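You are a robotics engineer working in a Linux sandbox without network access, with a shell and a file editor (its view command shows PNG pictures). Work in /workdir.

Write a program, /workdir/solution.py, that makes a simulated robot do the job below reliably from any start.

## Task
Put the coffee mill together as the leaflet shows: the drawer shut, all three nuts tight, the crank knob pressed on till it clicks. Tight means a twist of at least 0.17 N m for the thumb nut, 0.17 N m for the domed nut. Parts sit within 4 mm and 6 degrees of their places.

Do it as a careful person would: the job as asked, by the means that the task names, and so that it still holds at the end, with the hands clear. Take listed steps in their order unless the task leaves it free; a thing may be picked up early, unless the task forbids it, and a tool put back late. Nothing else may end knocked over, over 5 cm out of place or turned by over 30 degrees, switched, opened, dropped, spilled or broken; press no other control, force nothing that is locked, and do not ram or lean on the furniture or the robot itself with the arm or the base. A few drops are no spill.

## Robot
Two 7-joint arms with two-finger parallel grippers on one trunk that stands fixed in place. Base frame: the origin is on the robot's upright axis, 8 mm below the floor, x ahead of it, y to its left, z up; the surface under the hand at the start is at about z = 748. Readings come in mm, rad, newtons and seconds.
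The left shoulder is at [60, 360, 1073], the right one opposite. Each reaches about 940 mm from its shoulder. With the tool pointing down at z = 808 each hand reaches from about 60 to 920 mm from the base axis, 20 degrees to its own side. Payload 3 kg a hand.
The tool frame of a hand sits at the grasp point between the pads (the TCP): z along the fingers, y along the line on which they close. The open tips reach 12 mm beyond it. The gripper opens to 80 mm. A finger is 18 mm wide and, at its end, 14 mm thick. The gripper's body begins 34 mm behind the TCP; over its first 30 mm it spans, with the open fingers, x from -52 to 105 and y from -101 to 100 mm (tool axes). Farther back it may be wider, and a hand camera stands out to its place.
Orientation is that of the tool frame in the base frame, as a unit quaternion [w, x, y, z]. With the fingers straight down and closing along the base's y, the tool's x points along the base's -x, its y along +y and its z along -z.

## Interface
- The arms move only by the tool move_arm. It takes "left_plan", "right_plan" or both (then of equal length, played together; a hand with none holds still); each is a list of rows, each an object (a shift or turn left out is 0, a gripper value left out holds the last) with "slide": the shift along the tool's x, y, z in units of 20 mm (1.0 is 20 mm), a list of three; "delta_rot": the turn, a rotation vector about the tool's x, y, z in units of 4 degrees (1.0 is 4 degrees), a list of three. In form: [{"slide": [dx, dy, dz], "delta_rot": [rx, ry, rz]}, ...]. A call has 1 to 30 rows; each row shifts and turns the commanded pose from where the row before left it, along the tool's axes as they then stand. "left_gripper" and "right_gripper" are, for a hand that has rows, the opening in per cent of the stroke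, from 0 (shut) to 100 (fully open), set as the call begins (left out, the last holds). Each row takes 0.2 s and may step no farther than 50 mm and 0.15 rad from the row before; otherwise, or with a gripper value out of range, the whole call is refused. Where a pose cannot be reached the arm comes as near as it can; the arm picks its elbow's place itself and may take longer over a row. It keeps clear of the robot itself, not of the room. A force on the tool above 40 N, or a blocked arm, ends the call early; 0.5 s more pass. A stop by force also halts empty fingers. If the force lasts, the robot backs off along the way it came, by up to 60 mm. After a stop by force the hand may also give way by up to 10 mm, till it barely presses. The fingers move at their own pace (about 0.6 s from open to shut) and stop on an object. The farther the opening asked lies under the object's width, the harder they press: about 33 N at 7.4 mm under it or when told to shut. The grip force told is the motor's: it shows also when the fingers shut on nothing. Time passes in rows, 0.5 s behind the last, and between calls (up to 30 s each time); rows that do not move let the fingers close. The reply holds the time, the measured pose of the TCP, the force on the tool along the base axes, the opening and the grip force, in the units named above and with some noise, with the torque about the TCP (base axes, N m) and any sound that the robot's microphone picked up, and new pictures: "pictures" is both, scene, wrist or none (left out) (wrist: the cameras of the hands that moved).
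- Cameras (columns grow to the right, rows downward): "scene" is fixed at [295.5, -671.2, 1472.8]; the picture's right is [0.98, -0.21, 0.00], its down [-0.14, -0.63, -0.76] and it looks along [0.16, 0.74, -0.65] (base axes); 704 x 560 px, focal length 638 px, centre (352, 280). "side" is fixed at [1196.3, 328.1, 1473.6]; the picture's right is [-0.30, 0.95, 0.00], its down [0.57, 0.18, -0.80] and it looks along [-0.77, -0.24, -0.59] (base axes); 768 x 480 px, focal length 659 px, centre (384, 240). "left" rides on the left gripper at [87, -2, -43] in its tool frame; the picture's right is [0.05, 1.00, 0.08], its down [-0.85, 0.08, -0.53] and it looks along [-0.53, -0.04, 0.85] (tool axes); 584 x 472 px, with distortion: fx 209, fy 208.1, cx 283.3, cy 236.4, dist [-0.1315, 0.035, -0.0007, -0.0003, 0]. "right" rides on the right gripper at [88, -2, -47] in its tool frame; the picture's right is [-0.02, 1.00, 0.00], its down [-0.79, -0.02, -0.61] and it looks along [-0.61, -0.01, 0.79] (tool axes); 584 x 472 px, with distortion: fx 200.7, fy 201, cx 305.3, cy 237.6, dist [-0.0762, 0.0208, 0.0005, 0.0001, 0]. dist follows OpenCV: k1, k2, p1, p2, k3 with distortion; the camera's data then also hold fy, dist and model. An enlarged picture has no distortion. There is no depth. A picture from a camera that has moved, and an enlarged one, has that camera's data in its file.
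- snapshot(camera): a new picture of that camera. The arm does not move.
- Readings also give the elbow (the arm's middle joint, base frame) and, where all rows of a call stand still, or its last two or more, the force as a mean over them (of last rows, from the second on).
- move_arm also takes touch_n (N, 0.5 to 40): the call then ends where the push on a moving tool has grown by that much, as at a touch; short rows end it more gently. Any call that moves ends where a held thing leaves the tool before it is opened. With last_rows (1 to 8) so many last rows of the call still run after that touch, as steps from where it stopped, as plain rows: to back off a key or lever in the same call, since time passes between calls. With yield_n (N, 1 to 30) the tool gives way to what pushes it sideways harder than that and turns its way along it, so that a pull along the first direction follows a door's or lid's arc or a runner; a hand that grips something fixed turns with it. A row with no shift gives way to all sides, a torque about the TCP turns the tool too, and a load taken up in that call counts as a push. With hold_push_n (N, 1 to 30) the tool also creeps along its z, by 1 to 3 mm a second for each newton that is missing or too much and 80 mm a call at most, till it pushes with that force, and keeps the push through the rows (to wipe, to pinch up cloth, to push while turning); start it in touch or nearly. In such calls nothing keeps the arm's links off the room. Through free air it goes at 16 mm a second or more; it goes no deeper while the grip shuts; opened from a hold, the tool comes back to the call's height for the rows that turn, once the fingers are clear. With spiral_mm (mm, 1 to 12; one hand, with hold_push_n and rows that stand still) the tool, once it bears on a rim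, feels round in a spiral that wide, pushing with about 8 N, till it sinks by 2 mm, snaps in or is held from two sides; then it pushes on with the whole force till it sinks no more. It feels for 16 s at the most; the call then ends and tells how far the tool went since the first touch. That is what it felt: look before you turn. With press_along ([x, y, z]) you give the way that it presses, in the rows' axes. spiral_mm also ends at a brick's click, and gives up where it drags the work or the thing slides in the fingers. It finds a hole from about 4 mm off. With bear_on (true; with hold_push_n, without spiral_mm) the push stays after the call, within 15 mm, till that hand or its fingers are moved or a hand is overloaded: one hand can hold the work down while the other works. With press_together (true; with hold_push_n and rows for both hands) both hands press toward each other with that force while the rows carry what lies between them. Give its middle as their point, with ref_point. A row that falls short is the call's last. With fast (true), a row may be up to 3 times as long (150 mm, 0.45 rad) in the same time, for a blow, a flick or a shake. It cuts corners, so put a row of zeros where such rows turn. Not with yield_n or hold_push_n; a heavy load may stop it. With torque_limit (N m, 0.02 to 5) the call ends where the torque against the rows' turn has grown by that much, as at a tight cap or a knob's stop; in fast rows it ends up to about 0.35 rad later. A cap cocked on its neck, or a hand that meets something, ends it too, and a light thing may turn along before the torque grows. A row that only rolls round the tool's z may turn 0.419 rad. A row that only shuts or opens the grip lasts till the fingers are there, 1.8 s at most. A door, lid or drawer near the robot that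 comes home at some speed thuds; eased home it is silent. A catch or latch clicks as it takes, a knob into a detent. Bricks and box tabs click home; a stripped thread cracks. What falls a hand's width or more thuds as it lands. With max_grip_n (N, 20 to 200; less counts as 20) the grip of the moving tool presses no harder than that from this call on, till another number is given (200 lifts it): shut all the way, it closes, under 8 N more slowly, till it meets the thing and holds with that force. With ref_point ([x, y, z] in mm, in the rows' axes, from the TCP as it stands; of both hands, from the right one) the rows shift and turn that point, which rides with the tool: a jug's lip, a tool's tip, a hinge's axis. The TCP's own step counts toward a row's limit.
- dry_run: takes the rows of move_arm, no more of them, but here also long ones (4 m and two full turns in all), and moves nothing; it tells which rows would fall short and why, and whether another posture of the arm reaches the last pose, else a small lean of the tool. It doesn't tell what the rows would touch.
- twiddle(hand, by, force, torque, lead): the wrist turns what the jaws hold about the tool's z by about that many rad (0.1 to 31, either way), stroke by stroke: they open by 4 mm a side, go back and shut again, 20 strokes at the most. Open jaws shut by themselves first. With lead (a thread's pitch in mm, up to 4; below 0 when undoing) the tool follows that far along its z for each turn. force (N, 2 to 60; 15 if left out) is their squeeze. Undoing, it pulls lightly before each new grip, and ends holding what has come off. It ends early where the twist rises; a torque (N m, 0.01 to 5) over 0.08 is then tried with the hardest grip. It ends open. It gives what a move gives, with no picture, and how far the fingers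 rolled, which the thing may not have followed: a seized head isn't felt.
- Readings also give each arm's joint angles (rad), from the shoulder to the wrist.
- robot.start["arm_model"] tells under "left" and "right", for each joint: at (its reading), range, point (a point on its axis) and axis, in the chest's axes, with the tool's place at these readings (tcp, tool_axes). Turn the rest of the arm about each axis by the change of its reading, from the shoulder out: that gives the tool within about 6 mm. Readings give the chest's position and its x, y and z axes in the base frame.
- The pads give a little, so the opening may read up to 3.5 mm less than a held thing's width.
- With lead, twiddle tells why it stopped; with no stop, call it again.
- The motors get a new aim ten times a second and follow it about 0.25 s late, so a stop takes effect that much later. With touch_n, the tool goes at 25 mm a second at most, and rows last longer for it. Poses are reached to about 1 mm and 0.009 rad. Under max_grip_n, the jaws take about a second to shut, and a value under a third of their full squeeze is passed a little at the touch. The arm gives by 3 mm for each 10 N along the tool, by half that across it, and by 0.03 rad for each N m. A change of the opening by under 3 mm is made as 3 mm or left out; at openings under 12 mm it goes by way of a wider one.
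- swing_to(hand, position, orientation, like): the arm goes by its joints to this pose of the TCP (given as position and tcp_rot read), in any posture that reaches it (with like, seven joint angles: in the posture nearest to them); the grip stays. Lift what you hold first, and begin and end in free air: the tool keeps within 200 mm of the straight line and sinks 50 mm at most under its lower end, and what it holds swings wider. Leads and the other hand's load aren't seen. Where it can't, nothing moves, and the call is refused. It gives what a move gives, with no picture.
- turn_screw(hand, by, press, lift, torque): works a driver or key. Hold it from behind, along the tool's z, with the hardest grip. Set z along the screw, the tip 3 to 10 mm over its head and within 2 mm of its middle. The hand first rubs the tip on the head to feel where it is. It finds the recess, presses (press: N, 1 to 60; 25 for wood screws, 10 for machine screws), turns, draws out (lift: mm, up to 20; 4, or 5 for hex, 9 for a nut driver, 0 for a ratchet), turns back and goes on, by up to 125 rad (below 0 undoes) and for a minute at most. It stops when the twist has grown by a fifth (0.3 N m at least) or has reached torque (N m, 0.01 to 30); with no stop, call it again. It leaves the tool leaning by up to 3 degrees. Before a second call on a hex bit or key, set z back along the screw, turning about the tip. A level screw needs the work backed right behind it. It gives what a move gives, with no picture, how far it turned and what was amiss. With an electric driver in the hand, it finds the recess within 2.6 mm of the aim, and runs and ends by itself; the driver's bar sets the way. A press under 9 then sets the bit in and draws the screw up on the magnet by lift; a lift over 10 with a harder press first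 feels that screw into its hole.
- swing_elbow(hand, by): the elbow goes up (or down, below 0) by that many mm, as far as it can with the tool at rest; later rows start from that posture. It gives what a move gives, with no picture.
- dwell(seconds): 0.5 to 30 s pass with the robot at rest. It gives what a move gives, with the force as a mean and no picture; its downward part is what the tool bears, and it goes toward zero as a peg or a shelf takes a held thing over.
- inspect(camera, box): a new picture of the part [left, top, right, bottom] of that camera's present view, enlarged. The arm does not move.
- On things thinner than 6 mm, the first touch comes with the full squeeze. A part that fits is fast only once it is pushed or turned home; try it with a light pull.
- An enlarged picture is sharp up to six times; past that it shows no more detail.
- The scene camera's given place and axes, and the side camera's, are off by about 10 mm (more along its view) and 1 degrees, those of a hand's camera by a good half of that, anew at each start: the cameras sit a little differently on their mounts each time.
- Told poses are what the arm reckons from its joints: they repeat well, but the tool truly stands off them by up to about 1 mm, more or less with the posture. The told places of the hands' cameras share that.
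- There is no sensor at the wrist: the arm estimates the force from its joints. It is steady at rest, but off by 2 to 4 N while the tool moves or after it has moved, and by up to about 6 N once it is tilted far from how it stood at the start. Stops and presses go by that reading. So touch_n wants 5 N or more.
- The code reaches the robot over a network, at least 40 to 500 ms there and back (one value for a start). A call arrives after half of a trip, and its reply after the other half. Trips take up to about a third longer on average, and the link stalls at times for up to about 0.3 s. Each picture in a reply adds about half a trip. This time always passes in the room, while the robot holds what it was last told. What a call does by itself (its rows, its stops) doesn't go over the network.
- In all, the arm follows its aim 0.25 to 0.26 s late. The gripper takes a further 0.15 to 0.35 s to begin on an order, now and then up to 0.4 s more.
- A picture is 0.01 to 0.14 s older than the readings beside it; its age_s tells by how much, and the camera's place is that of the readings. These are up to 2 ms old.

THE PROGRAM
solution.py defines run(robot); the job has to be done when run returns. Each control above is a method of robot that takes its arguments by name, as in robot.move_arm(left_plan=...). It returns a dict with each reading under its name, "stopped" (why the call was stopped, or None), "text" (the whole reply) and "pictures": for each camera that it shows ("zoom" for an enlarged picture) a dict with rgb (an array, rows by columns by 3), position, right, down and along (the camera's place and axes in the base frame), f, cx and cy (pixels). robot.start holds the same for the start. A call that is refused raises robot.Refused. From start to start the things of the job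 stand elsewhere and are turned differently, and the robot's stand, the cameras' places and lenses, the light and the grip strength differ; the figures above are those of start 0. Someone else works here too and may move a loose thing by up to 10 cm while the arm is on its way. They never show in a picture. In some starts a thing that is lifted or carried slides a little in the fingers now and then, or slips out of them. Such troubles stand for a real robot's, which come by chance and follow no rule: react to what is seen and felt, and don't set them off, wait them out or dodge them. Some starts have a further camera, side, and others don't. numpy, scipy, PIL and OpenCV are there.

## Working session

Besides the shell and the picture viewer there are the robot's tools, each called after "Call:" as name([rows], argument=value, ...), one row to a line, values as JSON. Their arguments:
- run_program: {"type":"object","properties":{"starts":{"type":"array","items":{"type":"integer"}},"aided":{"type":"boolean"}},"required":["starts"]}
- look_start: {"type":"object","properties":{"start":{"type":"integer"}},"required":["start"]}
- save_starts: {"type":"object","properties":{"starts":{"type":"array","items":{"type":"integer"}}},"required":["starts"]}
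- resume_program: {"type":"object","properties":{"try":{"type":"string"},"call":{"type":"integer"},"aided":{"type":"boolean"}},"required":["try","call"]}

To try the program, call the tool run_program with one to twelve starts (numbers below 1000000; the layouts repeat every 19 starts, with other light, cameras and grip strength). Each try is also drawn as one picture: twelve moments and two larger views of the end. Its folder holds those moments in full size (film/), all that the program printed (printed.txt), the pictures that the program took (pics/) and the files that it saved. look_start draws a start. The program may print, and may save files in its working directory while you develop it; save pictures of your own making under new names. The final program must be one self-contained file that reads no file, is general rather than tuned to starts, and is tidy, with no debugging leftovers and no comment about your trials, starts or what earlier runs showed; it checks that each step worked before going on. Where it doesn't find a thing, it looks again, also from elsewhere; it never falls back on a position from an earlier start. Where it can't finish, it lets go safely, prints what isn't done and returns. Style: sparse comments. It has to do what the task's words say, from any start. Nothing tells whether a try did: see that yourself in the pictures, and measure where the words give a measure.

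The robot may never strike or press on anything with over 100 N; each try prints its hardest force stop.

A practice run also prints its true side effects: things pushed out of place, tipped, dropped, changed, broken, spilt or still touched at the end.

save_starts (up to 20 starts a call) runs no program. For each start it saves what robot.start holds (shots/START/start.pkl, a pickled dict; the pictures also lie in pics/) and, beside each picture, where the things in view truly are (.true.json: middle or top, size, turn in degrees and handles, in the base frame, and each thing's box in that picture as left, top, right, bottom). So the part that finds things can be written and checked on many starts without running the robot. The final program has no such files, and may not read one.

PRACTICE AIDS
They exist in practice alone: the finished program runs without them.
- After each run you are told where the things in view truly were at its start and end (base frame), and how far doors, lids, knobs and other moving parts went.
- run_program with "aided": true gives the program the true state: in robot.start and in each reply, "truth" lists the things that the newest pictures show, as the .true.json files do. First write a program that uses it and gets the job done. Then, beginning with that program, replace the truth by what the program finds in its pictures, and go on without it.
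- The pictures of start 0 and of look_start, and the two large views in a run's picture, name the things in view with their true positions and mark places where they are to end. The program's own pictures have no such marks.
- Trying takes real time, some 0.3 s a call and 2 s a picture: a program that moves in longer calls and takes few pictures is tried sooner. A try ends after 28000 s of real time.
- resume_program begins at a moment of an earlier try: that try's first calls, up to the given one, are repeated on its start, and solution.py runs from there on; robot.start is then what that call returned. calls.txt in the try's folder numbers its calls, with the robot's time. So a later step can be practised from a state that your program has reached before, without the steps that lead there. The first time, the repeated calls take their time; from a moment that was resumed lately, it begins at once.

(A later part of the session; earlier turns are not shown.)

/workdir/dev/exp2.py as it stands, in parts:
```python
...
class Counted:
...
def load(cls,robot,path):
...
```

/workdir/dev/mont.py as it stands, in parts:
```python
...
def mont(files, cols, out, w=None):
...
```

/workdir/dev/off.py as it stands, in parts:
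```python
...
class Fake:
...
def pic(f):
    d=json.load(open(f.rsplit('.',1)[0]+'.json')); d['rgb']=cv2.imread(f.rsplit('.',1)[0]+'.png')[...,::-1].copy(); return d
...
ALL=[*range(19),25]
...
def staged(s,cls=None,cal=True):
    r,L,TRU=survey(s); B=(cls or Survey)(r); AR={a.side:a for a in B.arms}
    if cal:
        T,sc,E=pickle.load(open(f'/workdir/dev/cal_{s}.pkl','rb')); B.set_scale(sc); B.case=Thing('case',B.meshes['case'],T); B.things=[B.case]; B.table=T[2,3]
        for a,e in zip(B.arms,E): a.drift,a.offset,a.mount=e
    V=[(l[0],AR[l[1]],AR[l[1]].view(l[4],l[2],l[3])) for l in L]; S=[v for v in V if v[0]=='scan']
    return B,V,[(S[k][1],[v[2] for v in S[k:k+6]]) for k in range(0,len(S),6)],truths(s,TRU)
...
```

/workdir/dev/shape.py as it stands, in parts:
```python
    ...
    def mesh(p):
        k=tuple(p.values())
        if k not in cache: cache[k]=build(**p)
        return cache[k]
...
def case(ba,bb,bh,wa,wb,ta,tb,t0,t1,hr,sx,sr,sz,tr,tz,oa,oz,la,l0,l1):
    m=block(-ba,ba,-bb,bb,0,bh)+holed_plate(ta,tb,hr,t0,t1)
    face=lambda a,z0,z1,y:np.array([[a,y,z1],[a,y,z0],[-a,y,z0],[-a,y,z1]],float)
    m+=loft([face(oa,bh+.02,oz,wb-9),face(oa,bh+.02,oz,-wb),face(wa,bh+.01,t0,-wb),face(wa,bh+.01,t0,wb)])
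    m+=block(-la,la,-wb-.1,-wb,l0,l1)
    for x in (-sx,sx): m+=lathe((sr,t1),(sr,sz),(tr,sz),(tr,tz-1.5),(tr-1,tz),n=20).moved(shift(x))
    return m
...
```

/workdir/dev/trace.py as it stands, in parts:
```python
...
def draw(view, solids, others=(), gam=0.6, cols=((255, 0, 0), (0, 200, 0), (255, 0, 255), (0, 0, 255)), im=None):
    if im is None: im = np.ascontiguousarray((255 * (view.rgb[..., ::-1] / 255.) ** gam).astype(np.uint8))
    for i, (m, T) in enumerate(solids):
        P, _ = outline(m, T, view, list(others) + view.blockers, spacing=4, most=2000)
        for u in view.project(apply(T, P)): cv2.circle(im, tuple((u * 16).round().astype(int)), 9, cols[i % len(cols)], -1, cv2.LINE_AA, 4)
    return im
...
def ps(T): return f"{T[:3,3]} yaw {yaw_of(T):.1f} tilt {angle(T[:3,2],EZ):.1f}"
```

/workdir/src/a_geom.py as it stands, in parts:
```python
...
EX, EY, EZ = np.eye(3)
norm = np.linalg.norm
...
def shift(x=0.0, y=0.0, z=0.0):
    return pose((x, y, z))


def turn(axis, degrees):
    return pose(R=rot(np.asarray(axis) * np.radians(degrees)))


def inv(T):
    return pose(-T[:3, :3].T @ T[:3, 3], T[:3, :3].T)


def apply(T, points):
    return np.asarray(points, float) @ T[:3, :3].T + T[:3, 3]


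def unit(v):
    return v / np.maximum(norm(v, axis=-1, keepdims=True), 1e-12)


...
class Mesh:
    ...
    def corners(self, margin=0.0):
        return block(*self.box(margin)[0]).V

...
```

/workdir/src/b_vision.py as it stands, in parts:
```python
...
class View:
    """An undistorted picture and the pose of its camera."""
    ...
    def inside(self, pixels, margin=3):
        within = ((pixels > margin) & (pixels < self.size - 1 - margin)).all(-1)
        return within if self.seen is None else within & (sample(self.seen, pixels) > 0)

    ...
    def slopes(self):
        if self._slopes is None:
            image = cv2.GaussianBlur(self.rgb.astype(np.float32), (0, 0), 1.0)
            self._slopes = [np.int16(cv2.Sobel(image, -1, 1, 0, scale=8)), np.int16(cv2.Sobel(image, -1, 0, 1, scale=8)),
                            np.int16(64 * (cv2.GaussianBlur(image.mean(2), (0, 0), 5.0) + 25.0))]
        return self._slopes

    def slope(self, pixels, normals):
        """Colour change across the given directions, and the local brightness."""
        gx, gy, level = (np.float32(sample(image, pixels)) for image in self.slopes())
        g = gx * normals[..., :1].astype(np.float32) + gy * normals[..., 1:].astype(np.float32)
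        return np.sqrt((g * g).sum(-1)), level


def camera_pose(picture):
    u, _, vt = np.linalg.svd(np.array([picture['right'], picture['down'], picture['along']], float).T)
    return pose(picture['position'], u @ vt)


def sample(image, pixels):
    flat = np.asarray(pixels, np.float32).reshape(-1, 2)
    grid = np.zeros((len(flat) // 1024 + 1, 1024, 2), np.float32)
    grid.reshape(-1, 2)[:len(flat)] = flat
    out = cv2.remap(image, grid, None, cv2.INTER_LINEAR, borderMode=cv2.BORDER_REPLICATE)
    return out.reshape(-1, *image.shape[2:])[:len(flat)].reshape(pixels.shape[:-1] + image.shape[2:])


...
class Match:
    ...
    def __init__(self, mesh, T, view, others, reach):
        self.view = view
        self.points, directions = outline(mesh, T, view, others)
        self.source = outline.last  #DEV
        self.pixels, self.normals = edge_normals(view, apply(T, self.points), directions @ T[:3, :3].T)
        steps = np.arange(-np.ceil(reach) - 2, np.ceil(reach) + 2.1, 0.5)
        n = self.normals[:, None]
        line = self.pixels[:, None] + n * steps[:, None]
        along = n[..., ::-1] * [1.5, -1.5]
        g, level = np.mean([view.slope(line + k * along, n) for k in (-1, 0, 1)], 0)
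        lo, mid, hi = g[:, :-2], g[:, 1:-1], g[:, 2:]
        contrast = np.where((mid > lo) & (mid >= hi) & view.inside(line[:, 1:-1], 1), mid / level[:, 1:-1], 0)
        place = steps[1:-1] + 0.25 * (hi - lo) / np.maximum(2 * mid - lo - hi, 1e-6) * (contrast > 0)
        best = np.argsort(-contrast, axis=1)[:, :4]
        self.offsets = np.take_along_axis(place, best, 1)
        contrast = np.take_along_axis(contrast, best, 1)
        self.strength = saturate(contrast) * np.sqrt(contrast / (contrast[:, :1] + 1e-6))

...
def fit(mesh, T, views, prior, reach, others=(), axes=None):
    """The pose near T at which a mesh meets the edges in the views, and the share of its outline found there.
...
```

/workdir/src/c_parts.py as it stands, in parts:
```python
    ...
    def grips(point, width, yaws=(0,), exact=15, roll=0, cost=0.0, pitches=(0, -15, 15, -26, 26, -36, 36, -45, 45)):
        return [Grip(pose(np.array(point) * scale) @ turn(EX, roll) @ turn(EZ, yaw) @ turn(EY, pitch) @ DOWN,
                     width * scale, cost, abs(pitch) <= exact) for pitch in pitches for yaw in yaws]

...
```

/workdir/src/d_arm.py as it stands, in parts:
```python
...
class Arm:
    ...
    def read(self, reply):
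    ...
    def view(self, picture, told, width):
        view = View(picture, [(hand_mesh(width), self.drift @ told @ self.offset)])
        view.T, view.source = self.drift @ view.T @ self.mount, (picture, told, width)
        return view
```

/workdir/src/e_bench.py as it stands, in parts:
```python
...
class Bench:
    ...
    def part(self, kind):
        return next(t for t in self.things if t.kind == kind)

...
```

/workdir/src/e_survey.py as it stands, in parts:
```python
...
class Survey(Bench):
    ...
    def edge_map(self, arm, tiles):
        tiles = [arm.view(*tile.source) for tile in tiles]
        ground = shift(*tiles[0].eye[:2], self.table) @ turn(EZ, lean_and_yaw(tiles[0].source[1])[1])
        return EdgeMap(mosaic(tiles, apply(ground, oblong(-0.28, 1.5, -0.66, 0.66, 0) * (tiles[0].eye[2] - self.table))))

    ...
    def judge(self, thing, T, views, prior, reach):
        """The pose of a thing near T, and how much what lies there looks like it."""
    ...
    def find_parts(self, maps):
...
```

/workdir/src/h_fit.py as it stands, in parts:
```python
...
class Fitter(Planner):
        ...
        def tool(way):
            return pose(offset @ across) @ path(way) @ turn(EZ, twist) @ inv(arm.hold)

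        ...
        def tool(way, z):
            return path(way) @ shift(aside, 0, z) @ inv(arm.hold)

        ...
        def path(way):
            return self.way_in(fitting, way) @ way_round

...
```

```bash
cd /workdir && cat dev/exp2.py dev/trace.py dev/config.py dev/off.py dev/t_plan.py dev/mont.py; cat dev/par.sh
```

```text
import traceback, json, io
class Counted:
    def __init__(s,r,n=0): s.r=r; s.n=n; s.start=r.start; s.Refused=r.Refused; TR['robot']=s
    def __getattr__(s,k):
        f=getattr(s.r,k)
        def g(**a):
            s.n+=1; return f(**a)
        return g
def save(B,tag=''):
    ix=lambda t: None if t is None else B.things.index(t)
    if isinstance(tag,tuple): tag=(tag[0],ix(tag[1]))
    pickle.dump(dict(things=[(t.kind,None if t.kind in B.meshes else (t.mesh.V,t.mesh.F),t.T,t.seated) for t in B.things],table=B.table,scale=B.scale,ground=B.ground,site=B.site,
      arms=[dict(drift=a.drift,offset=a.offset,mount=a.mount,hold=a.hold,bias=a.bias,lens=a.lens,bracket=a.bracket,load=ix(a.load),grip=a.load and [g is a.grip for g in B.grips[a.load.kind]].index(True)) for a in B.arms],
      middle=B.middle,model=B.robot.start['arm_model'],n=B.robot.n,tag=tag),open(f'state_{B.robot.n}.pkl','wb'))
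    print('== saved',B.robot.n,tag,now())
def load(cls,robot,path):
    S=pickle.load(open(path,'rb')); robot.start['arm_model']=S['model']; robot.n=S['n']
    robot.start['pictures']={k:a['lens'] for k,a in zip(('left','right'),S['arms'])}
    B=cls(robot); B.table=S['table']; B.set_scale(S['scale']); B.ground=S['ground']; B.site=S['site']; B.middle=S['middle']
    for k,m,T,se in S['things']:
        t=Thing(k,B.meshes[k] if m is None else Mesh(*m),T); t.seated=se; B.things.append(t)
    B.case=B.part('case')
    for a,d in zip(B.arms,S['arms']):
        a.__dict__.update(d); a.aim=a.T
        if a.load is not None: a.load=B.things[a.load]; a.grip=B.grips[a.load.kind][a.grip]
    return B,S['tag']
NAME={'case':'mill case','drawer':'grounds drawer','ring':'burr ring','spindle':'burr spindle','hopper':'bean hopper','bridge':'bridge bar','lid':'half lid','sleeve':'spacer sleeve','crank':'crank arm','knob':'crank knob'}
def true(k,B=None,thing=None):
    L=[t for t in TR.get('last') or [] if t['name']==NAME.get(k,k)]
    if not L: return ''
    if thing is None: return f"T:{k[:3]} yaw {L[0]['yaw']:.0f}"
    t=min(L,key=lambda t:norm(t['centre']-thing.middle)); return f"T: d{t['centre']-thing.middle} yaw {wrap(t['yaw']-yaw_of(B.case.T)):.0f} tilt {t['tilt']}"
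def on_trouble(B,e):
    tb=traceback.extract_tb(e.__traceback__); print('!! TROUBLE',now(),'>'.join(f.name for f in tb[1:]))
    TR['troubles']=TR.get('troubles',0)+1
    if TR['troubles']>=TR.get('most',6): raise SystemError('too many troubles')
def run(robot):
    global print
    import builtins; LOG=open('log.txt','w'); print=lambda *a: builtins.print(*a,file=LOG,flush=True)
    robot=Counted(robot); C={}; exec(open('/workdir/dev/config.py').read(),C); TR['most']=C.get('MOST',6); TR['draw']=C.get('DRAW',True)
    try:
        if robot.start['t']>0: B,tag=load(Job,robot,'/workdir/runs/'+C['RES']+'.pkl')
        else:
            B=Job(robot); TR['draw']=False; B.insist(B.survey); tag='survey'; save(B,tag); TR['draw']=C.get('DRAW',True)
        if tag=='survey': B.insist(B.make_room); tag=(14,None); save(B,tag)
        undone=LEAFLET[14-tag[0]:C.get('UPTO',14)]
        if tag[1] is not None:
            real=B.mount
            def once(f): B.mount=real; return B.things[tag[1]]
            B.mount=once
        if C.get('EXEC'): exec(open('/workdir/dev/steps.py').read(),{**globals(),**locals()})
        else: B.assemble(undone); B.withdraw(); print('DONE',now())
    except (Exception) as e: print('FAILED',now(),traceback.format_exc()[-900:])


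import pickle, os, time
TR = dict(n=0, truth={}, pics=[], draw=True)
np.set_printoptions(precision=2, suppress=True, linewidth=200)
def draw(view, solids, others=(), gam=0.6, cols=((255, 0, 0), (0, 200, 0), (255, 0, 255), (0, 0, 255)), im=None):
    if im is None: im = np.ascontiguousarray((255 * (view.rgb[..., ::-1] / 255.) ** gam).astype(np.uint8))
    for i, (m, T) in enumerate(solids):
        P, _ = outline(m, T, view, list(others) + view.blockers, spacing=4, most=2000)
        for u in view.project(apply(T, P)): cv2.circle(im, tuple((u * 16).round().astype(int)), 9, cols[i % len(cols)], -1, cv2.LINE_AA, 4)
    return im
def trace_fit(mesh, T0, T, views, others, q):
    if not TR['draw']: return
    os.makedirs('fit', exist_ok=True)
    for v in views[-1:]:
        im = np.ascontiguousarray(draw(v, [(mesh, T)], others)[::-1, ::-1]); TR['n'] += 1
        cv2.putText(im, f"{TR['n']} q{q:.2f} {T[:3,3]-T0[:3,3]} {np.degrees(rotvec(T[:3,:3]@T0[:3,:3].T))}", (4, 16), 0, .5, (0, 0, 255), 1, cv2.LINE_AA)
        cv2.imwrite(f"fit/{getattr(TR.get('robot'),'n',0):04d}_{TR['n']%100:02d}.jpg", im)
def now(): return f"t={TR.get('t',0):.0f} n={getattr(TR.get('robot'),'n',0)}"
def trace_reply(arm, r):
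    TR['t'] = r['t']
    extra = [l for l in r['text'].split('\n') if l and not l.startswith(('left_', 'right_', 'chest', 't:', 'truth', 'stops so far', 'left joints allow', 'right joints allow')) and 'changed by as much as was asked' not in l]
    if extra: print('   >', r['t'], arm.side, ' | '.join(extra)[:400])
def trace_picture(arm, r):
    for t in r.get('truth') or []: TR['truth'].setdefault(t['name'], []).append(t)
    TR['last'] = r.get('truth')
def ps(T): return f"{T[:3,3]} yaw {yaw_of(T):.1f} tilt {angle(T[:3,2],EZ):.1f}"
UPTO=14; MOST=4
import glob,pickle,sys
for f in sorted(glob.glob('/workdir/src/*.py'))+['/workdir/dev/trace.py','/workdir/dev/exp2.py']: exec(compile(open(f).read(),f,'exec'))
TR['draw']=False
sys.path.insert(0,'/workdir/dev')
from mont import mont
class Fake:
    def __init__(s,n): s.start=pickle.load(open(f'/workdir/shots/{n}/start.pkl','rb'))
import json
def pic(f):
    d=json.load(open(f.rsplit('.',1)[0]+'.json')); d['rgb']=cv2.imread(f.rsplit('.',1)[0]+'.png')[...,::-1].copy(); return d
M0=pickle.load(open('/workdir/dev/case0.pkl','rb'))[2]
def shapefit(build,par,T,views,reaches,free=None,pprior=(1,1,.01,.01,.01,1),sprior=1.5,vprior=.1,others=()):
    names=[n for n in par if free is None or n in free]; ns=len(names); nv=len(views)
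    x=np.zeros(6+ns+3*nv); prior=np.r_[pprior,[sprior]*ns,[vprior]*3*nv]; T0=[v.T for v in views]
    def state(x):
        p=dict(par)
        for n,d in zip(names,x[6:]): p[n]=par[n]+d
        for i,v in enumerate(views): v.T=pose(x[6+ns+3*i:9+ns+3*i])@T0[i]
        return p,nudge(T,x[:6])
    for reach in reaches:
        p,Tn=state(x); ms=[Match(build(**p),Tn,v,[*others,*v.blockers],reach) for v in views]
        def place(x):
            p,Tn=state(x); V=build(**p).V
            return [a.across(a.view.project(apply(Tn,V[a.source[0][:,0]]*(1-a.source[1])+V[a.source[0][:,1]]*a.source[1]))) for a in ms]
        x=settle(ms,place,x,prior,[reach/2,reach/3.5])
    q=[round(float(a.pull(b,1.2)[1].mean()),2) for a,b in zip(ms,place(x))]
    p,Tn=state(x); print({k:round(float(v),2) for k,v in p.items()},ps(Tn),q)
    return p,Tn
def show(views,solids,cols=3,w=520,others=()): mont([np.ascontiguousarray(draw(v,solids,others)[::-1,::-1]) for v in views],cols,'/workdir/v/a.png',w)
def survey(s):
    d=sorted(glob.glob(f'/workdir/runs/*_start{s}/survey.pkl'))[-1]; LOG,TRU,start=pickle.load(open(d,'rb'))
    fs=sorted(glob.glob(d.replace('survey.pkl','pics/*zoom.png'))); assert len(fs)==len(LOG)
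    class R: pass
    r=R(); r.start=start
    T={(t['name'],tuple(t['centre'])):t for l in TRU.values() for t in l}
    return r,[(*l,pic(f)) for l,f in zip(LOG,fs)],list(T.values())
ALL=[*range(19),25]

KIND={'mill case':'case','grounds drawer':'drawer','burr ring':'ring','burr spindle':'spindle','bean hopper':'hopper','bridge bar':'bridge','half lid':'lid','spacer sleeve':'sleeve','crank arm':'crank','crank knob':'knob','parts rest':'rest','spindle holder':'holder'}
def truths(s,TRU):
    import layouts
    out=[]
    for t in TRU+sum((layouts.things(k) for k in (s,s%19,s%19+19)),[]):
        k='leaflet' if 'leaf' in t['name'] else KIND.get(t['name'],t['name'])
        if not any(o['kind']==k and norm(np.subtract(o['centre'],t['centre'])[:2])<12 for o in out): out.append({**t,'kind':k})
    return out
def staged(s,cls=None,cal=True):
    r,L,TRU=survey(s); B=(cls or Survey)(r); AR={a.side:a for a in B.arms}
    if cal:
        T,sc,E=pickle.load(open(f'/workdir/dev/cal_{s}.pkl','rb')); B.set_scale(sc); B.case=Thing('case',B.meshes['case'],T); B.things=[B.case]; B.table=T[2,3]
        for a,e in zip(B.arms,E): a.drift,a.offset,a.mount=e
    V=[(l[0],AR[l[1]],AR[l[1]].view(l[4],l[2],l[3])) for l in L]; S=[v for v in V if v[0]=='scan']
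    return B,V,[(S[k][1],[v[2] for v in S[k:k+6]]) for k in range(0,len(S),6)],truths(s,TRU)
def world(s,cls):
    r=Fake(s); B=cls(r)
    T,sc,E=pickle.load(open(f'/workdir/dev/cal_{s}.pkl','rb')); B.set_scale(sc); B.table=T[2,3]
    B.things=[Thing(k,B.meshes[k] if m is None else Mesh(*m),T) for k,m,T in pickle.load(open(f'/workdir/dev/world_{s}.pkl','rb'))]; B.case=B.things[0]
    return B
def topview(B,title='',k=.36,extra=()):
    im=np.full((int(780*k),int(1250*k),3),255,np.uint8); px=lambda P:np.c_[(730-P[:,1])*k,(1000-P[:,0])*k].astype(np.int32)
    for a in B.arms:
        for r in (400,700): cv2.circle(im,tuple(px(a.shoulder[None])[0].tolist()),int(r*k),(230,230,230))
    for t in B.things:
        cv2.polylines(im,[cv2.convexHull(px(apply(t.T,t.mesh.V)))],True,(0,0,0)); cv2.putText(im,t.kind[:2],tuple((px(t.middle[None])[0]+[-7,3]).tolist()),0,.35,(255,0,0))
    cv2.polylines(im,[px(apply(B.case.T,oblong(-48,48,-195,-66,0)))],True,(0,0,255))
    for P,c in extra: cv2.polylines(im,[px(P)],True,c)
    cv2.putText(im,title,(5,16),0,.5,(0,0,200),1); cv2.rectangle(im,(0,0),im.shape[1::-1],0)
    return im
exec(open('/workdir/dev/off.py').read())
class P(Planner):
    def take(s,thing,hold,lift=0):
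        s.log.append(f"{thing.kind[:3]}{hold.arm.side[0].upper()}{hold.cost:.0f}"); a=hold.arm; a.hold=inv(hold.grip.G)
    def carry(s,thing,pick,place):
        s.take(thing,pick); s.log[-1]='['+s.log[-1]+f'>{place.cost:.0f}]'; m=thing.middle; thing.T=place.T; s.ex.append((np.array([m,thing.middle]),(0,160,0)))
    def set_down(s,h): s.case.T=h.T
    def sight_mill(s,*a): pass
Arm.go=Arm.look=lambda *a,**k:None
for s in (eval(sys.argv[2]) if len(sys.argv)>2 else ALL)[int(sys.argv[1])::2]:
    B=world(s,P); B0=world(s,P); B.log=[]; B.ex=[]; t0=time.time(); t1=0
    if s==13: [t for t in B.things if t.kind=='thumb nut'][1].T[:2,3]=453,-149
    B.ground=cv2.convexHull(np.float32(B.cloud()[:,:2]))
    try:
        B.make_room(); t1=time.time(); B.log.append('|')
        B.ex+=[(apply(B.site,oblong(-74,74,-66,66,0)),(255,0,255)),(apply(B.site,oblong(-47,47,-208,-66,0)),(255,0,255))]
        for f in LEAFLET:
            t=[t for t in B.loose() if t.kind==f.kind][0]; h=B.fetch(t,f); B.log[-1]+=f'>{h.cost:.0f}'; t.T=B.on_case(f.seat); t.seated=True
        c,a,b=min(B.teams(B.site,yaw_of(B.site)),key=lambda x:x[0]); B.log.append(f'team {c:.1f} {a.side} {b:.0f}')
    except Trouble as e: B.log.append('FAIL '+str(e))
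    print(s,' '.join(B.log),round(t1-t0),round(time.time()-t1)); cv2.imwrite(f'/workdir/v/p{s:02d}.png',topview(B0,str(s),extra=B.ex))
import sys, cv2, numpy as np
def mont(files, cols, out, w=None):
    ims=[cv2.imread(f) if isinstance(f,str) else f for f in files]
    if w: ims=[cv2.resize(i,(w,int(i.shape[0]*w/i.shape[1])),interpolation=cv2.INTER_AREA if w<i.shape[1] else cv2.INTER_CUBIC) for i in ims]
    H=max(i.shape[0] for i in ims);W=max(i.shape[1] for i in ims)
    rows=(len(ims)+cols-1)//cols
    M=np.zeros((rows*H,cols*W,3),np.uint8)
    for k,i in enumerate(ims):
        M[k//cols*H:k//cols*H+i.shape[0],k%cols*W:k%cols*W+i.shape[1]]=i
    cv2.imwrite(out,M)
if __name__=='__main__':
    mont(sys.argv[4:],int(sys.argv[2]),sys.argv[1],int(sys.argv[3]) or None)
#!/bin/bash
export OMP_NUM_THREADS=1 OPENBLAS_NUM_THREADS=1
python3 $1 0 ${@:2} > /workdir/v/o0.txt 2>&1 & python3 $1 1 ${@:2} > /workdir/v/o1.txt 2>&1; wait; cat /workdir/v/o0.txt /workdir/v/o1.txt
```

```bash
cd /workdir && ls runs | tail -8; ls runs/027_start0 ; tail -50 runs/027_start0/printed.txt | cut -c1-220; ls runs/027_start0/fit | tail -40 | tr '\n' ' '
```

```text
023_start25
024_start0
025_start0
026_start0
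027_start0
027_start16
027_start2
027_start8
calls.txt
film
film.png
fit
pics
printed.txt
solution.py
state_69.pkl
state_88.pkl
    thing = self.insist(self.mount, fitting)
  File "solution.py", line 2041, in insist
    on_trouble(self, trouble)  #DEV
    ~~~~~~~~~~^^^^^^^^^^^^^^^
  File "solution.py", line 2142, in on_trouble
    if TR['troubles']>=TR.get('most',6): raise SystemError('too many troubles')
                                         ^^^^^^^^^^^^^^^^^^^^^^^^^^^^^^^^^^^^^^
SystemError: too many troubles










































0075_04.jpg 0083_05.jpg 0091_06.jpg 0091_07.jpg 0091_08.jpg 0091_09.jpg 0091_10.jpg 0093_11.jpg 0093_12.jpg 0093_13.jpg 0093_14.jpg 0093_15.jpg 0101_16.jpg 0101_17.jpg 0101_18.jpg 0101_19.jpg 0101_20.jpg 0101_21.jpg 0101_22.jpg 0101_23.jpg 0101_24.jpg 0101_25.jpg 0101_26.jpg 0108_27.jpg 0108_28.jpg 0108_29.jpg 0108_30.jpg 0108_31.jpg 0110_32.jpg 0110_33.jpg 0110_34.jpg 0110_35.jpg 0110_36.jpg 0119_37.jpg 0131_38.jpg 0134_39.jpg 0146_40.jpg 0149_41.jpg 0161_42.jpg 0164_43.jpg 
```

```bash
cd /workdir && grep -n -A45 "take drawer" runs/027_start2/printed.txt | cut -c1-220 | tail -70; ls runs/027_start2/*.pkl
```

```text
47:take drawer left 3.7 lean 0 open 14 t=176 n=106
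48-    else [412.69 659.63 732.08] yaw 137.7 tilt 0.7 0.62
49-  see drawer [414.03 660.63 733.79] yaw 137.7 tilt 0.0 0.57 0.0
50-    else [413.52 660.9  733.88] yaw 136.8 tilt 0.3 0.63
51-  see drawer [413.51 660.73 733.78] yaw 136.8 tilt 0.0 0.63 0.0
52-  width 18.6 18.7 23.0 z -0.2
53-  mill [0.72 1.29 0.51] yaw 0.1 tilt 0.0 0.35
54-the mill is not where it was; trying again
55-!! TROUBLE t=202 n=119 mount>line_up>sight_mill
56-  mill [-1.71 -2.02 -0.02] yaw 2.2 tilt 0.0 0.7
57-  mill [ 0.69 -0.42  0.42] yaw 0.2 tilt 0.0 0.44
58-  inhand [-0.42  0.08 -3.64] yaw 0.6 tilt 0.3 0.5 19.5 vs grip [-0.03 -0.27  3.73] yaw -0.8 tilt 0.5
59-  mill [0.08 0.48 0.79] yaw 0.1 tilt 0.0 0.47
60-  inhand [-0.2   0.04  0.55] yaw 0.4 tilt 0.9 0.45 19.4 vs grip [ 0.34 -0.24  3.55] yaw -1.1 tilt 0.5
61-   > 238.3 left stopped in row 8 (left hand): the held thing left the tool; the commanded pose is now the measured one
62-  mill [-2.14 20.22  0.  ] yaw 3.4 tilt 0.0 0.49
63-  drawer in -16.7 [-0.7 -1.   1.5]
64-  inhand [-0.15  0.03 -0.24] yaw 0.6 tilt 0.5 0.36 0.0 vs grip [ 0.06 -0.31  3.57] yaw -1.7 tilt 0.3
65-the drawer has slipped; trying again
66-!! TROUBLE t=242 n=147 mount>slide_in>check_hold
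67- find drawer [([523.0, 153.0], 0.63), ([609.0, 195.0], 0.59), ([524.0, 151.0], 0.57)]
68-    else [523.94 152.58 781.37] yaw 116.1 tilt 176.4 0.59
69-  see drawer [523.69 151.5  781.68] yaw 117.0 tilt 180.0 0.51 0.0
70-found no way to take the drawer; trying again
71-!! TROUBLE t=256 n=159 mount>fetch>detour
72-found no way to take the drawer; trying again
73-!! TROUBLE t=261 n=162 mount>fetch>detour
74-FAILED t=261 n=162 ks, places))
75-                       ~~~~~~~~~~~^^^^^^^^^^^^^^^^^^^^^^
76-  File "solution.py", line 1542, in detour
77-    raise Trouble(f'found no way to take the {thing.kind}')
78-<run_path>.Trouble: found no way to take the drawer
79-
80-During handling of the above exception, another exception occurred:
81-
82-Traceback (most recent call last):
83-  File "solution.py", line 2156, in run
84-    else: B.assemble(undone); B.withdraw(); print('DONE',now())
85-          ~~~~~~~~~~^^^^^^^^
86-  File "solution.py", line 2050, in assemble
87-    thing = self.insist(self.mount, fitting)
88-  File "solution.py", line 2041, in insist
89-    on_trouble(self, trouble)  #DEV
90-    ~~~~~~~~~~^^^^^^^^^^^^^^^
91-  File "solution.py", line 2142, in on_trouble
92-    if TR['troubles']>=TR.get('most',6): raise SystemError('too many troubles')
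runs/027_start2/state_106.pkl
runs/027_start2/state_69.pkl
```

```bash
cd /workdir && ls runs/027_start2/fit | tr '\n' ' '; sed -n '128,148p' runs/027_start2/calls.txt | cut -c1-200; python3 dev/mont.py v/a.png 3 520 runs/027_start0/fit/0119_37.jpg runs/027_start2/fit/0119_*.jpg $(ls runs/027_start2/fit/013[3-9]* runs/027_start2/fit/014[0-7]* | awk -F/ '{split($NF,a,"_"); if(!(a[1] in s)){s[a[1]]=1; print}}')
```

```text
0072_01.jpg 0072_02.jpg 0072_03.jpg 0072_04.jpg 0072_05.jpg 0074_06.jpg 0074_07.jpg 0080_08.jpg 0080_09.jpg 0083_10.jpg 0091_11.jpg 0091_12.jpg 0093_13.jpg 0093_14.jpg 0106_15.jpg 0108_16.jpg 0108_17.jpg 0108_18.jpg 0108_19.jpg 0108_20.jpg 0110_21.jpg 0110_22.jpg 0110_23.jpg 0110_24.jpg 0110_25.jpg 0119_26.jpg 0131_27.jpg 0134_28.jpg 0135_29.jpg 0135_30.jpg 0135_31.jpg 0135_32.jpg 0135_33.jpg 0135_34.jpg 0135_35.jpg 0135_36.jpg 0135_37.jpg 0135_38.jpg 0135_39.jpg 0138_40.jpg 0139_41.jpg 0139_42.jpg 0139_43.jpg 0139_44.jpg 0139_45.jpg 0139_46.jpg 0139_47.jpg 0139_48.jpg 0139_49.jpg 0139_50.jpg 0139_51.jpg 0144_52.jpg 0147_53.jpg 0147_54.jpg 0147_55.jpg 0147_56.jpg 0147_57.jpg 0147_58.jpg 0147_59.jpg 0147_60.jpg 0147_61.jpg 0147_62.jpg 0147_63.jpg 0157_64.jpg 0157_65.jpg 0157_66.jpg 0157_67.jpg 0157_68.jpg 0157_69.jpg 0157_70.jpg 0157_71.jpg 0157_72.jpg 0157_73.jpg 0157_74.jpg 0157_75.jpg 0157_76.jpg 0157_77.jpg 0157_78.jpg 0157_79.jpg 0159_80.jpg 0159_81.jpg 0159_82.jpg 0159_83.jpg 128 217.7 s inspect
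129 217.8 s inspect
130 217.8 s inspect
131 218.2 s inspect
132 223.3 s move_arm
133 229.7 s move_arm
134 229.7 s inspect
135 229.8 s inspect
136 230.3 s inspect
137 232.1 s move_arm
138 232.2 s inspect
139 232.3 s inspect
140 234.2 s move_arm
141 235.2 s move_arm
142 236.1 s move_arm
143 238.3 s move_arm
144 238.4 s inspect
145 240.6 s move_arm
146 241.8 s move_arm
147 241.8 s inspect
148 243.2 s move_arm
```

View /workdir/v/a.png

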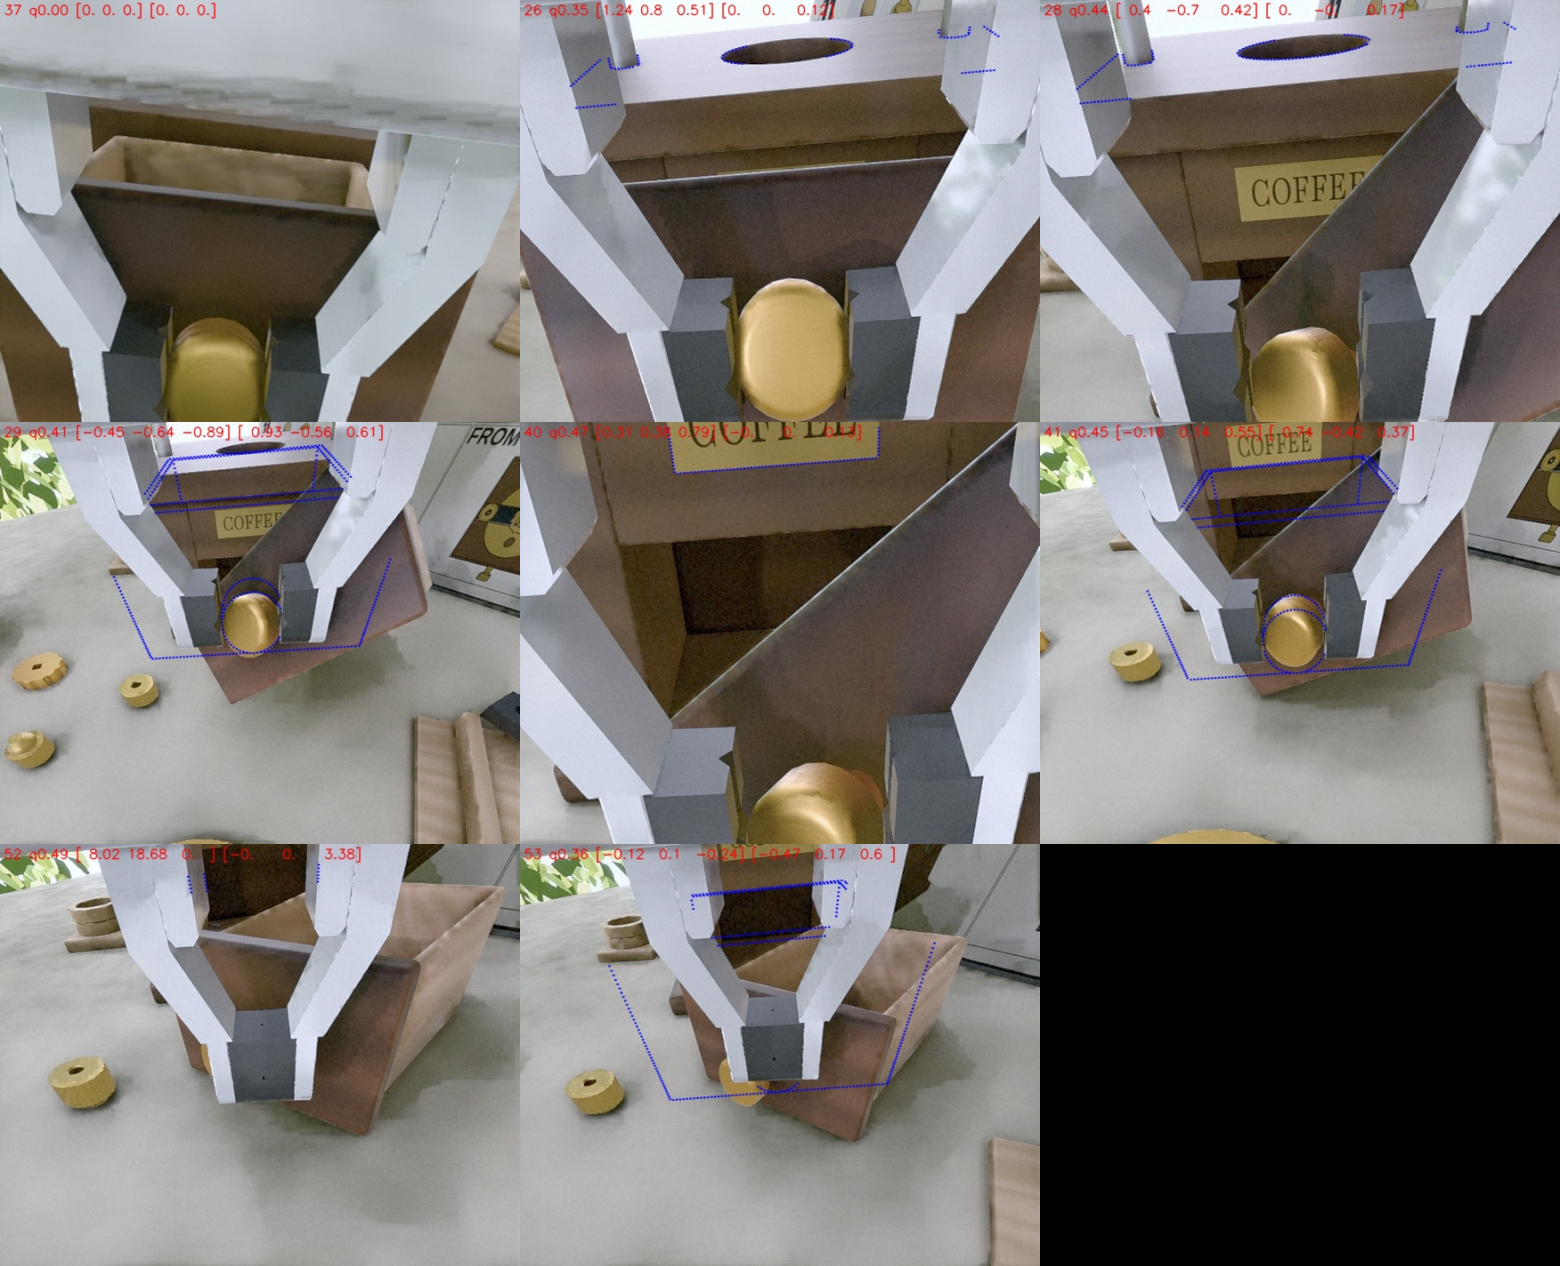

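```bash
cd /workdir && cat dev/t_find.py dev/t_cal.py && cat > dev/t.py <<'E'
exec(open('/workdir/dev/off.py').read())
rng=np.random.default_rng(0)
for s in ALL:
    fs=sorted(glob.glob(sorted(glob.glob(f'/workdir/runs/02[123]_start{s}'))[-1]+'/pics/*zoom.png'))
    out=[]
    for f in fs[2::len(fs)//5][:5]:
        v=View(pic(f)); P=rng.uniform(10,400,(3000,2)); N=unit(rng.normal(size=(3000,2)))
        g,l=v.slope(P,N); dark=l<np.percentile(l,15); br=l>np.percentile(l,60)
        out.append(f"{np.percentile(g[dark],20)/64:.2f}@{np.median(l[dark])/64:3.0f} {np.percentile(g[br],20)/64:.2f}@{np.median(l[br])/64:3.0f}")
    print(s,len(fs),' | '.join(out))
E
python3 dev/t.py
```

```text
exec(open('/workdir/dev/off.py').read())
class S2(Survey):
    def look_at(s,thing): return None
    def recognise(s,thing,views):
        ok=any(t['kind']==thing.kind and norm(thing.middle[:2]-t['centre'][:2])<8 for t in s.tru); print('   close look',thing.kind,ok); return ok
    def find_anywhere(s,thing):
        print('   MISSING',thing.kind)
        for t in s.tru:
            if t['kind']==thing.kind and not any(o.kind==thing.kind and norm(o.middle[:2]-t['centre'][:2])<8 for o in s.things):
                thing.T=shift(*t['centre'][:2])@turn(EZ,t['yaw'])@s.resting(thing,np.eye(4))
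for s in (eval(sys.argv[2]) if len(sys.argv)>2 else ALL)[int(sys.argv[1])::2]:
    B,V,scans,TRU=staged(s,S2); t0=time.time(); B.tru=TRU; print('=====',s)
    B.find_parts([B.edge_map(*x) for x in scans])
    bad=[t.kind for t in B.things if t.kind!='leaflet' and not any(u['kind']==t.kind and norm(t.middle[:2]-u['centre'][:2])<8+10*(t.kind=='rest') for u in TRU)]
    print('== bad',s,bad,round(time.time()-t0))
    pickle.dump([(t.kind,None if t.kind in B.meshes else (t.mesh.V,t.mesh.F),t.T) for t in B.things],open(f'/workdir/dev/world_{s}.pkl','wb'))
exec(open('/workdir/dev/off.py').read())
for s in ALL[int(sys.argv[1])::2]:
    B,V,scans,TRU=staged(s,cal=False); t0=time.time()
    c=[t for t in TRU if t['kind']=='case'][0]
    B.case=Thing('case',B.meshes['case'],B.spot_case([B.edge_map(*x) for x in scans[:3]])); B.things=[B.case]; t1=time.time()
    S=[B.sight_case(a,v) for k,a,v in V if k=='case']; B.calibrate(S); t2=time.time()
    S+=[B.sight_pads(a,a.view(*v.source)) for k,a,v in V if k[:3]=='pad']; B.calibrate(S); t3=time.time()
    if abs(wrap(yaw_of(B.case.T)-c['yaw']))>90: B.case.T=B.case.T@turn(EZ,180)
    print('==',s,B.case.T[:3,3]-[*c['centre'][:2],c['foot_top_z'][0]],round(wrap(yaw_of(B.case.T)-c['yaw']),1),round(B.scale,4),np.diff([t0,t1,t2,t3,time.time()]),len(TRU))
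    pickle.dump((B.case.T,B.scale,[(a.drift,a.offset,a.mount) for a in B.arms]),open(f'/workdir/dev/cal_{s}.pkl','wb'))
0 38 0.18@124 0.18@138 | 0.31@ 50 0.25@145 | 0.57@106 0.25@187 | 0.22@ 55 0.24@214 | 0.29@ 63 0.27@190
1 38 0.27@166 0.29@190 | 0.50@ 67 0.27@190 | 1.71@113 0.25@192 | 0.26@ 66 0.14@279 | 0.27@ 67 0.32@243
2 38 0.32@136 0.36@195 | 0.76@ 70 0.36@173 | 0.56@ 50 0.44@172 | 0.37@ 59 0.35@212 | 0.38@ 72 0.42@183
3 38 0.36@109 0.19@147 | 0.57@ 49 0.46@127 | 0.54@ 51 0.42@137 | 0.43@ 49 0.41@177 | 0.41@ 47 0.45@134
4 38 0.18@132 0.21@163 | 0.99@ 66 0.47@176 | 0.66@ 54 0.60@148 | 0.44@ 67 0.43@238 | 0.54@ 76 0.50@214
5 38 0.39@137 0.35@161 | 0.60@ 59 0.33@144 | 0.56@ 64 0.34@151 | 0.38@ 62 0.29@236 | 0.40@ 59 0.40@177
6 38 0.39@118 0.31@159 | 0.43@ 61 0.19@135 | 0.37@ 49 0.18@130 | 0.19@ 48 0.18@188 | 0.20@ 53 0.24@189
7 38 0.78@ 64 0.46@171 | 0.83@ 74 0.42@205 | 0.38@179 0.39@210 | 0.44@ 55 0.43@203 | 0.47@ 66 0.51@191
8 38 0.62@ 96 0.19@165 | 0.65@ 92 0.18@160 | 0.18@160 0.21@199 | 0.19@135 0.18@188 | 0.20@ 71 0.18@200
9 38 0.66@ 81 0.33@211 | 0.80@102 0.38@199 | 0.36@190 0.37@207 | 0.39@ 70 0.39@204 | 0.48@ 69 0.42@199
10 38 0.48@131 0.46@161 | 0.37@ 58 0.17@162 | 0.30@ 56 0.21@148 | 0.14@ 62 0.16@202 | 0.14@ 59 0.17@147
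11 38 0.30@128 0.36@176 | 0.49@ 50 0.43@163 | 0.49@ 49 0.44@146 | 0.41@ 61 0.35@267 | 0.42@ 59 0.44@141
12 38 0.25@137 0.29@162 | 0.51@ 59 0.33@146 | 0.54@ 65 0.33@162 | 0.34@ 57 0.32@213 | 0.32@ 61 0.33@182
13 38 0.34@183 0.31@218 | 0.34@158 0.16@184 | 0.31@ 52 0.30@140 | 0.17@ 70 0.16@237 | 0.17@ 69 0.18@163
14 38 0.20@113 0.19@153 | 0.44@ 56 0.19@132 | 0.29@ 61 0.19@131 | 0.13@ 52 0.17@211 | 0.17@ 53 0.22@164
15 38 0.26@133 0.26@151 | 0.55@ 64 0.32@190 | 0.69@ 96 0.30@180 | 0.28@ 60 0.30@231 | 0.32@ 61 0.32@193
16 38 0.20@126 0.23@171 | 0.57@ 63 0.33@143 | 0.48@ 54 0.29@140 | 0.26@ 49 0.28@232 | 0.27@ 54 0.32@194
17 38 0.30@142 0.32@168 | 0.27@ 52 0.25@150 | 0.99@102 0.16@163 | 0.14@ 59 0.16@216 | 0.15@ 58 0.18@180
18 38 0.31@ 86 0.22@146 | 0.49@ 63 0.29@150 | 0.56@ 90 0.28@128 | 0.22@ 56 0.27@179 | 0.28@ 60 0.39@188
25 38 0.42@148 0.43@204 | 0.55@109 0.24@175 | 0.46@ 56 0.26@169 | 0.20@ 63 0.10@279 | 0.22@ 59 0.27@244
```

```bash
cd /workdir && cp -r src /tmp/src_027 && cat > dev/t_q.py <<'E'
exec(open('/workdir/dev/off.py').read())
R=[]
class S2(Survey):
    def single_out(s,thing,found):
        ok=[any(t['kind']==thing.kind and norm(apply(T,thing.mesh.corners().mean(0))[:2]-t['centre'][:2])<8 for t in s.tru) for T,q in found]
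        far=[all(t['kind']!=thing.kind or norm(apply(T,thing.mesh.corners().mean(0))[:2]-t['centre'][:2])>14 for t in s.tru) for T,q in found]
        g=[f for f,o in zip(found,ok) if o]; b=[f for f,o in zip(found,far) if o]
        R.append((s.s,thing.kind,g[0][1] if g else 0,b[0][1] if b else 0))
        if g: thing.T=g[0][0]
        return bool(g)
    def find_anywhere(s,thing): pass
import builtins; print=lambda *a:None
for s in ALL[int(sys.argv[1])::2]:
    B,V,scans,TRU=staged(s,S2); B.tru=TRU; B.s=s
    B.find_parts([B.edge_map(*x) for x in scans])
pickle.dump(R,open(f'/tmp/q{sys.argv[1]}.pkl','wb'))
E
cat > dev/t_q2.py <<'E'
import pickle,numpy as np
R=sum((pickle.load(open(f'/tmp/q{k}.pkl','rb')) for k in (0,1)),[])
for k in dict.fromkeys(r[1] for r in R):
    g,b=np.array([r[2:] for r in R if r[1]==k]).T
    print(f"{k:13s} good {np.sort(g)[:3].round(2)} med {np.median(g):.2f} | bad med {np.median(b):.2f} {np.sort(b)[-3:].round(2)} | margin {np.sort(g-b)[:3].round(2)} med {np.median(g-b):.2f}")
E
time dev/par.sh dev/t_q.py; python3 dev/t_q2.py
python3 - <<'E'
import re
p='/workdir/src/b_vision.py'; s=open(p).read()
s=s.replace('''        """Colour change across the given directions, and the local brightness."""
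        gx, gy, level = (np.float32(sample(image, pixels)) for image in self.slopes())
        g = gx * normals[..., :1].astype(np.float32) + gy * normals[..., 1:].astype(np.float32)
        return np.sqrt((g * g).sum(-1)), level
''','''        """The change of colour in the given directions and at right angles to them, and the local brightness."""
        gx, gy, level = (np.float32(sample(image, pixels)) for image in self.slopes())
        c, s = np.float32(normals[..., :1]), np.float32(normals[..., 1:])
        return norm(gx * c + gy * s, axis=-1), norm(gx * s - gy * c, axis=-1), level
''')
s=s.replace("g, level = np.mean([view.slope","g, grain, level = np.mean([view.slope")
s=s.replace("contrast = np.where((mid > lo) & (mid >= hi) & view.inside(line[:, 1:-1], 1), mid / level[:, 1:-1], 0)",
"contrast = (np.maximum(g - grain, 0) / level * view.inside(line, 1))[:, 1:-1] * (mid > lo) * (mid >= hi)")
open(p,'w').write(s)
E
dev/par.sh dev/t_q.py; python3 dev/t_q2.py
```

```text
drawer        good [0.55 0.56 0.56] med 0.60 | bad med 0.48 [0.52 0.53 0.57] | margin [0.07 0.08 0.09] med 0.11
hopper        good [0.57 0.64 0.65] med 0.69 | bad med 0.20 [0.25 0.25 0.28] | margin [0.42 0.42 0.43] med 0.48
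bridge        good [0.6  0.62 0.65] med 0.69 | bad med 0.36 [0.52 0.53 0.59] | margin [0.11 0.12 0.2 ] med 0.34
rest          good [0.   0.5  0.51] med 0.55 | bad med 0.17 [0.44 0.48 0.54] | margin [-0.54  0.03  0.11] med 0.40
crank         good [0.46 0.49 0.5 ] med 0.60 | bad med 0.16 [0.27 0.28 0.49] | margin [0.09 0.25 0.25] med 0.48
lid           good [0.56 0.6  0.6 ] med 0.72 | bad med 0.10 [0.34 0.36 0.4 ] | margin [0.24 0.31 0.36] med 0.59
ring          good [0.56 0.62 0.62] med 0.66 | bad med 0.40 [0.48 0.49 0.5 ] | margin [0.14 0.16 0.17] med 0.27
holder        good [0. 0. 0.] med 0.64 | bad med 0.37 [0.63 0.66 0.66] | margin [-0.66 -0.66 -0.63] med 0.31
spindle       good [0.61 0.61 0.61] med 0.67 | bad med 0.35 [0.41 0.41 0.41] | margin [0.19 0.22 0.24] med 0.30
setting ring  good [0.5  0.53 0.57] med 0.65 | bad med 0.32 [0.42 0.43 0.44] | margin [0.21 0.22 0.22] med 0.32
knob          good [0.59 0.62 0.64] med 0.67 | bad med 0.40 [0.49 0.5  0.5 ] | margin [0.18 0.18 0.19] med 0.26
sleeve        good [0.55 0.58 0.58] med 0.61 | bad med 0.35 [0.42 0.43 0.45] | margin [0.16 0.17 0.18] med 0.25
domed nut     good [0.47 0.48 0.49] med 0.55 | bad med 0.47 [0.49 0.5  0.53] | margin [-0.    0.03  0.04] med 0.09
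thumb nut     good [0.54 0.54 0.55] med 0.65 | bad med 0.33 [0.46 0.47 0.47] | margin [0.13 0.14 0.16] med 0.31
Still running in the background as job /tmp/bash_jobs.1000/3559231af924 (pid 5795).
real	5m33.473s
user	11m0.385s
sys	0m1.225s
```

```bash
cd /workdir && sleep 100; tail -14 /tmp/bash_jobs.1000/3559231af924/stdout
```

```text
drawer        good [0.5  0.52 0.52] med 0.56 | bad med 0.43 [0.48 0.49 0.52] | margin [0.07 0.1  0.1 ] med 0.12
hopper        good [0.56 0.63 0.63] med 0.68 | bad med 0.07 [0.13 0.14 0.14] | margin [0.52 0.52 0.52] med 0.60
bridge        good [0.56 0.6  0.61] med 0.66 | bad med 0.29 [0.46 0.46 0.47] | margin [0.15 0.18 0.22] med 0.39
rest          good [0.   0.46 0.47] med 0.50 | bad med 0.13 [0.36 0.41 0.46] | margin [-0.46  0.06  0.13] med 0.39
crank         good [0.39 0.42 0.45] med 0.55 | bad med 0.10 [0.23 0.23 0.37] | margin [0.16 0.19 0.32] med 0.51
lid           good [0.51 0.57 0.58] med 0.71 | bad med 0.05 [0.27 0.28 0.3 ] | margin [0.34 0.34 0.41] med 0.63
ring          good [0.54 0.58 0.61] med 0.64 | bad med 0.30 [0.43 0.44 0.48] | margin [0.15 0.16 0.21] med 0.31
holder        good [0. 0. 0.] med 0.62 | bad med 0.29 [0.6  0.62 0.64] | margin [-0.64 -0.62 -0.6 ] med 0.34
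spindle       good [0.48 0.52 0.53] med 0.59 | bad med 0.22 [0.27 0.27 0.33] | margin [0.24 0.26 0.26] med 0.39
setting ring  good [0.41 0.44 0.46] med 0.56 | bad med 0.19 [0.29 0.29 0.3 ] | margin [0.24 0.24 0.26] med 0.35
knob          good [0.54 0.55 0.56] med 0.62 | bad med 0.33 [0.41 0.42 0.47] | margin [0.15 0.16 0.21] med 0.28
sleeve        good [0.52 0.53 0.54] med 0.59 | bad med 0.25 [0.33 0.33 0.34] | margin [0.23 0.23 0.28] med 0.34
domed nut     good [0.43 0.44 0.44] med 0.53 | bad med 0.45 [0.47 0.47 0.5 ] | margin [-0.04  0.    0.01] med 0.09
thumb nut     good [0.49 0.53 0.54] med 0.63 | bad med 0.29 [0.42 0.42 0.42] | margin [0.14 0.16 0.2 ] med 0.35
```

```bash
cd /workdir && cat >> dev/off.py <<'E'
def state(path,cls=None):
    s=int(path.split('start')[1].split('/')[0]); r=Fake(s%19); B,tag=load(cls or Job,Counted(r),'/workdir/runs/'+path+'.pkl'); B.dir='/workdir/runs/'+path.split('/')[0]
    calls=[int(l.split()[0]) for l in open(B.dir+'/calls.txt') if 'inspect' in l]; B.pics=dict(zip(calls,sorted(glob.glob(B.dir+'/pics/*zoom.png'))))
    return B
def viewat(B,n,side,width):
    a=B.arms[side=='right']; p=pic(B.pics[n]); return a.view(p,camera_pose(p)@inv(a.bracket),width)
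E
cat > dev/t.py <<'E'
exec(open('/workdir/dev/off.py').read())
B=state('027_start2/state_106'); d=B.part('drawer'); a=B.arms[0]
V=[viewat(B,n,'left',33) for n in (108,110)]
for v in V: T,q=B.judge(d,d.T,[v],[3,3,.05,0,0,5],5); print(ps(T),q)
ims=[draw(v,[(d.mesh,T)]) for v in V]
for n in (135,139,147):
    v=viewat(B,n,'left',19); tool=v.blockers[0][1]
    print(n,[round(fit(d.mesh,tool@shift(z=z)@turn(EY,p)@inv(B.grips['drawer'][0].G),[v],(0.8, 0.5, 0.6, 0.3, 3, 2), 3,(),tool)[1],2) for z in (0,4) for p in (-24,-10,0,10,24)])
v=viewat(B,159,'left',80)
for T0 in (shift(523.69,151.5,781.68)@turn(EZ,117-180)@turn(EY,180),shift(523.69,151.5,B.table)@turn(EZ,117-180)):
    T,q=B.judge(d,T0,[v],[3,3,.05,0,0,5],5); print(ps(T),q); ims.append(draw(v,[(d.mesh,T)]))
v=viewat(B,106,'left',55); T,q=fit(B.case.mesh,B.case.T,[v],[2,2,.5,0,0,1],3); print(q); ims.append(draw(v,[(B.case.mesh,T)]))
mont([np.ascontiguousarray(i[::-1,::-1]) for i in ims],3,'v/a.png',480)
E
python3 dev/t.py
```

```text
Traceback (most recent call last):
  File "/workdir/dev/t.py", line 2, in <module>
    B=state('027_start2/state_106'); d=B.part('drawer'); a=B.arms[0]
  File "<string>", line 70, in state
  File "/workdir/dev/exp2.py", line 4, in __init__
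    def __init__(s,r,n=0): s.r=r; s.n=n; s.start=r.start; s.Refused=r.Refused; TR['robot']=s
                                                                    ^^^^^^^^^
AttributeError: 'Fake' object has no attribute 'Refused'
```

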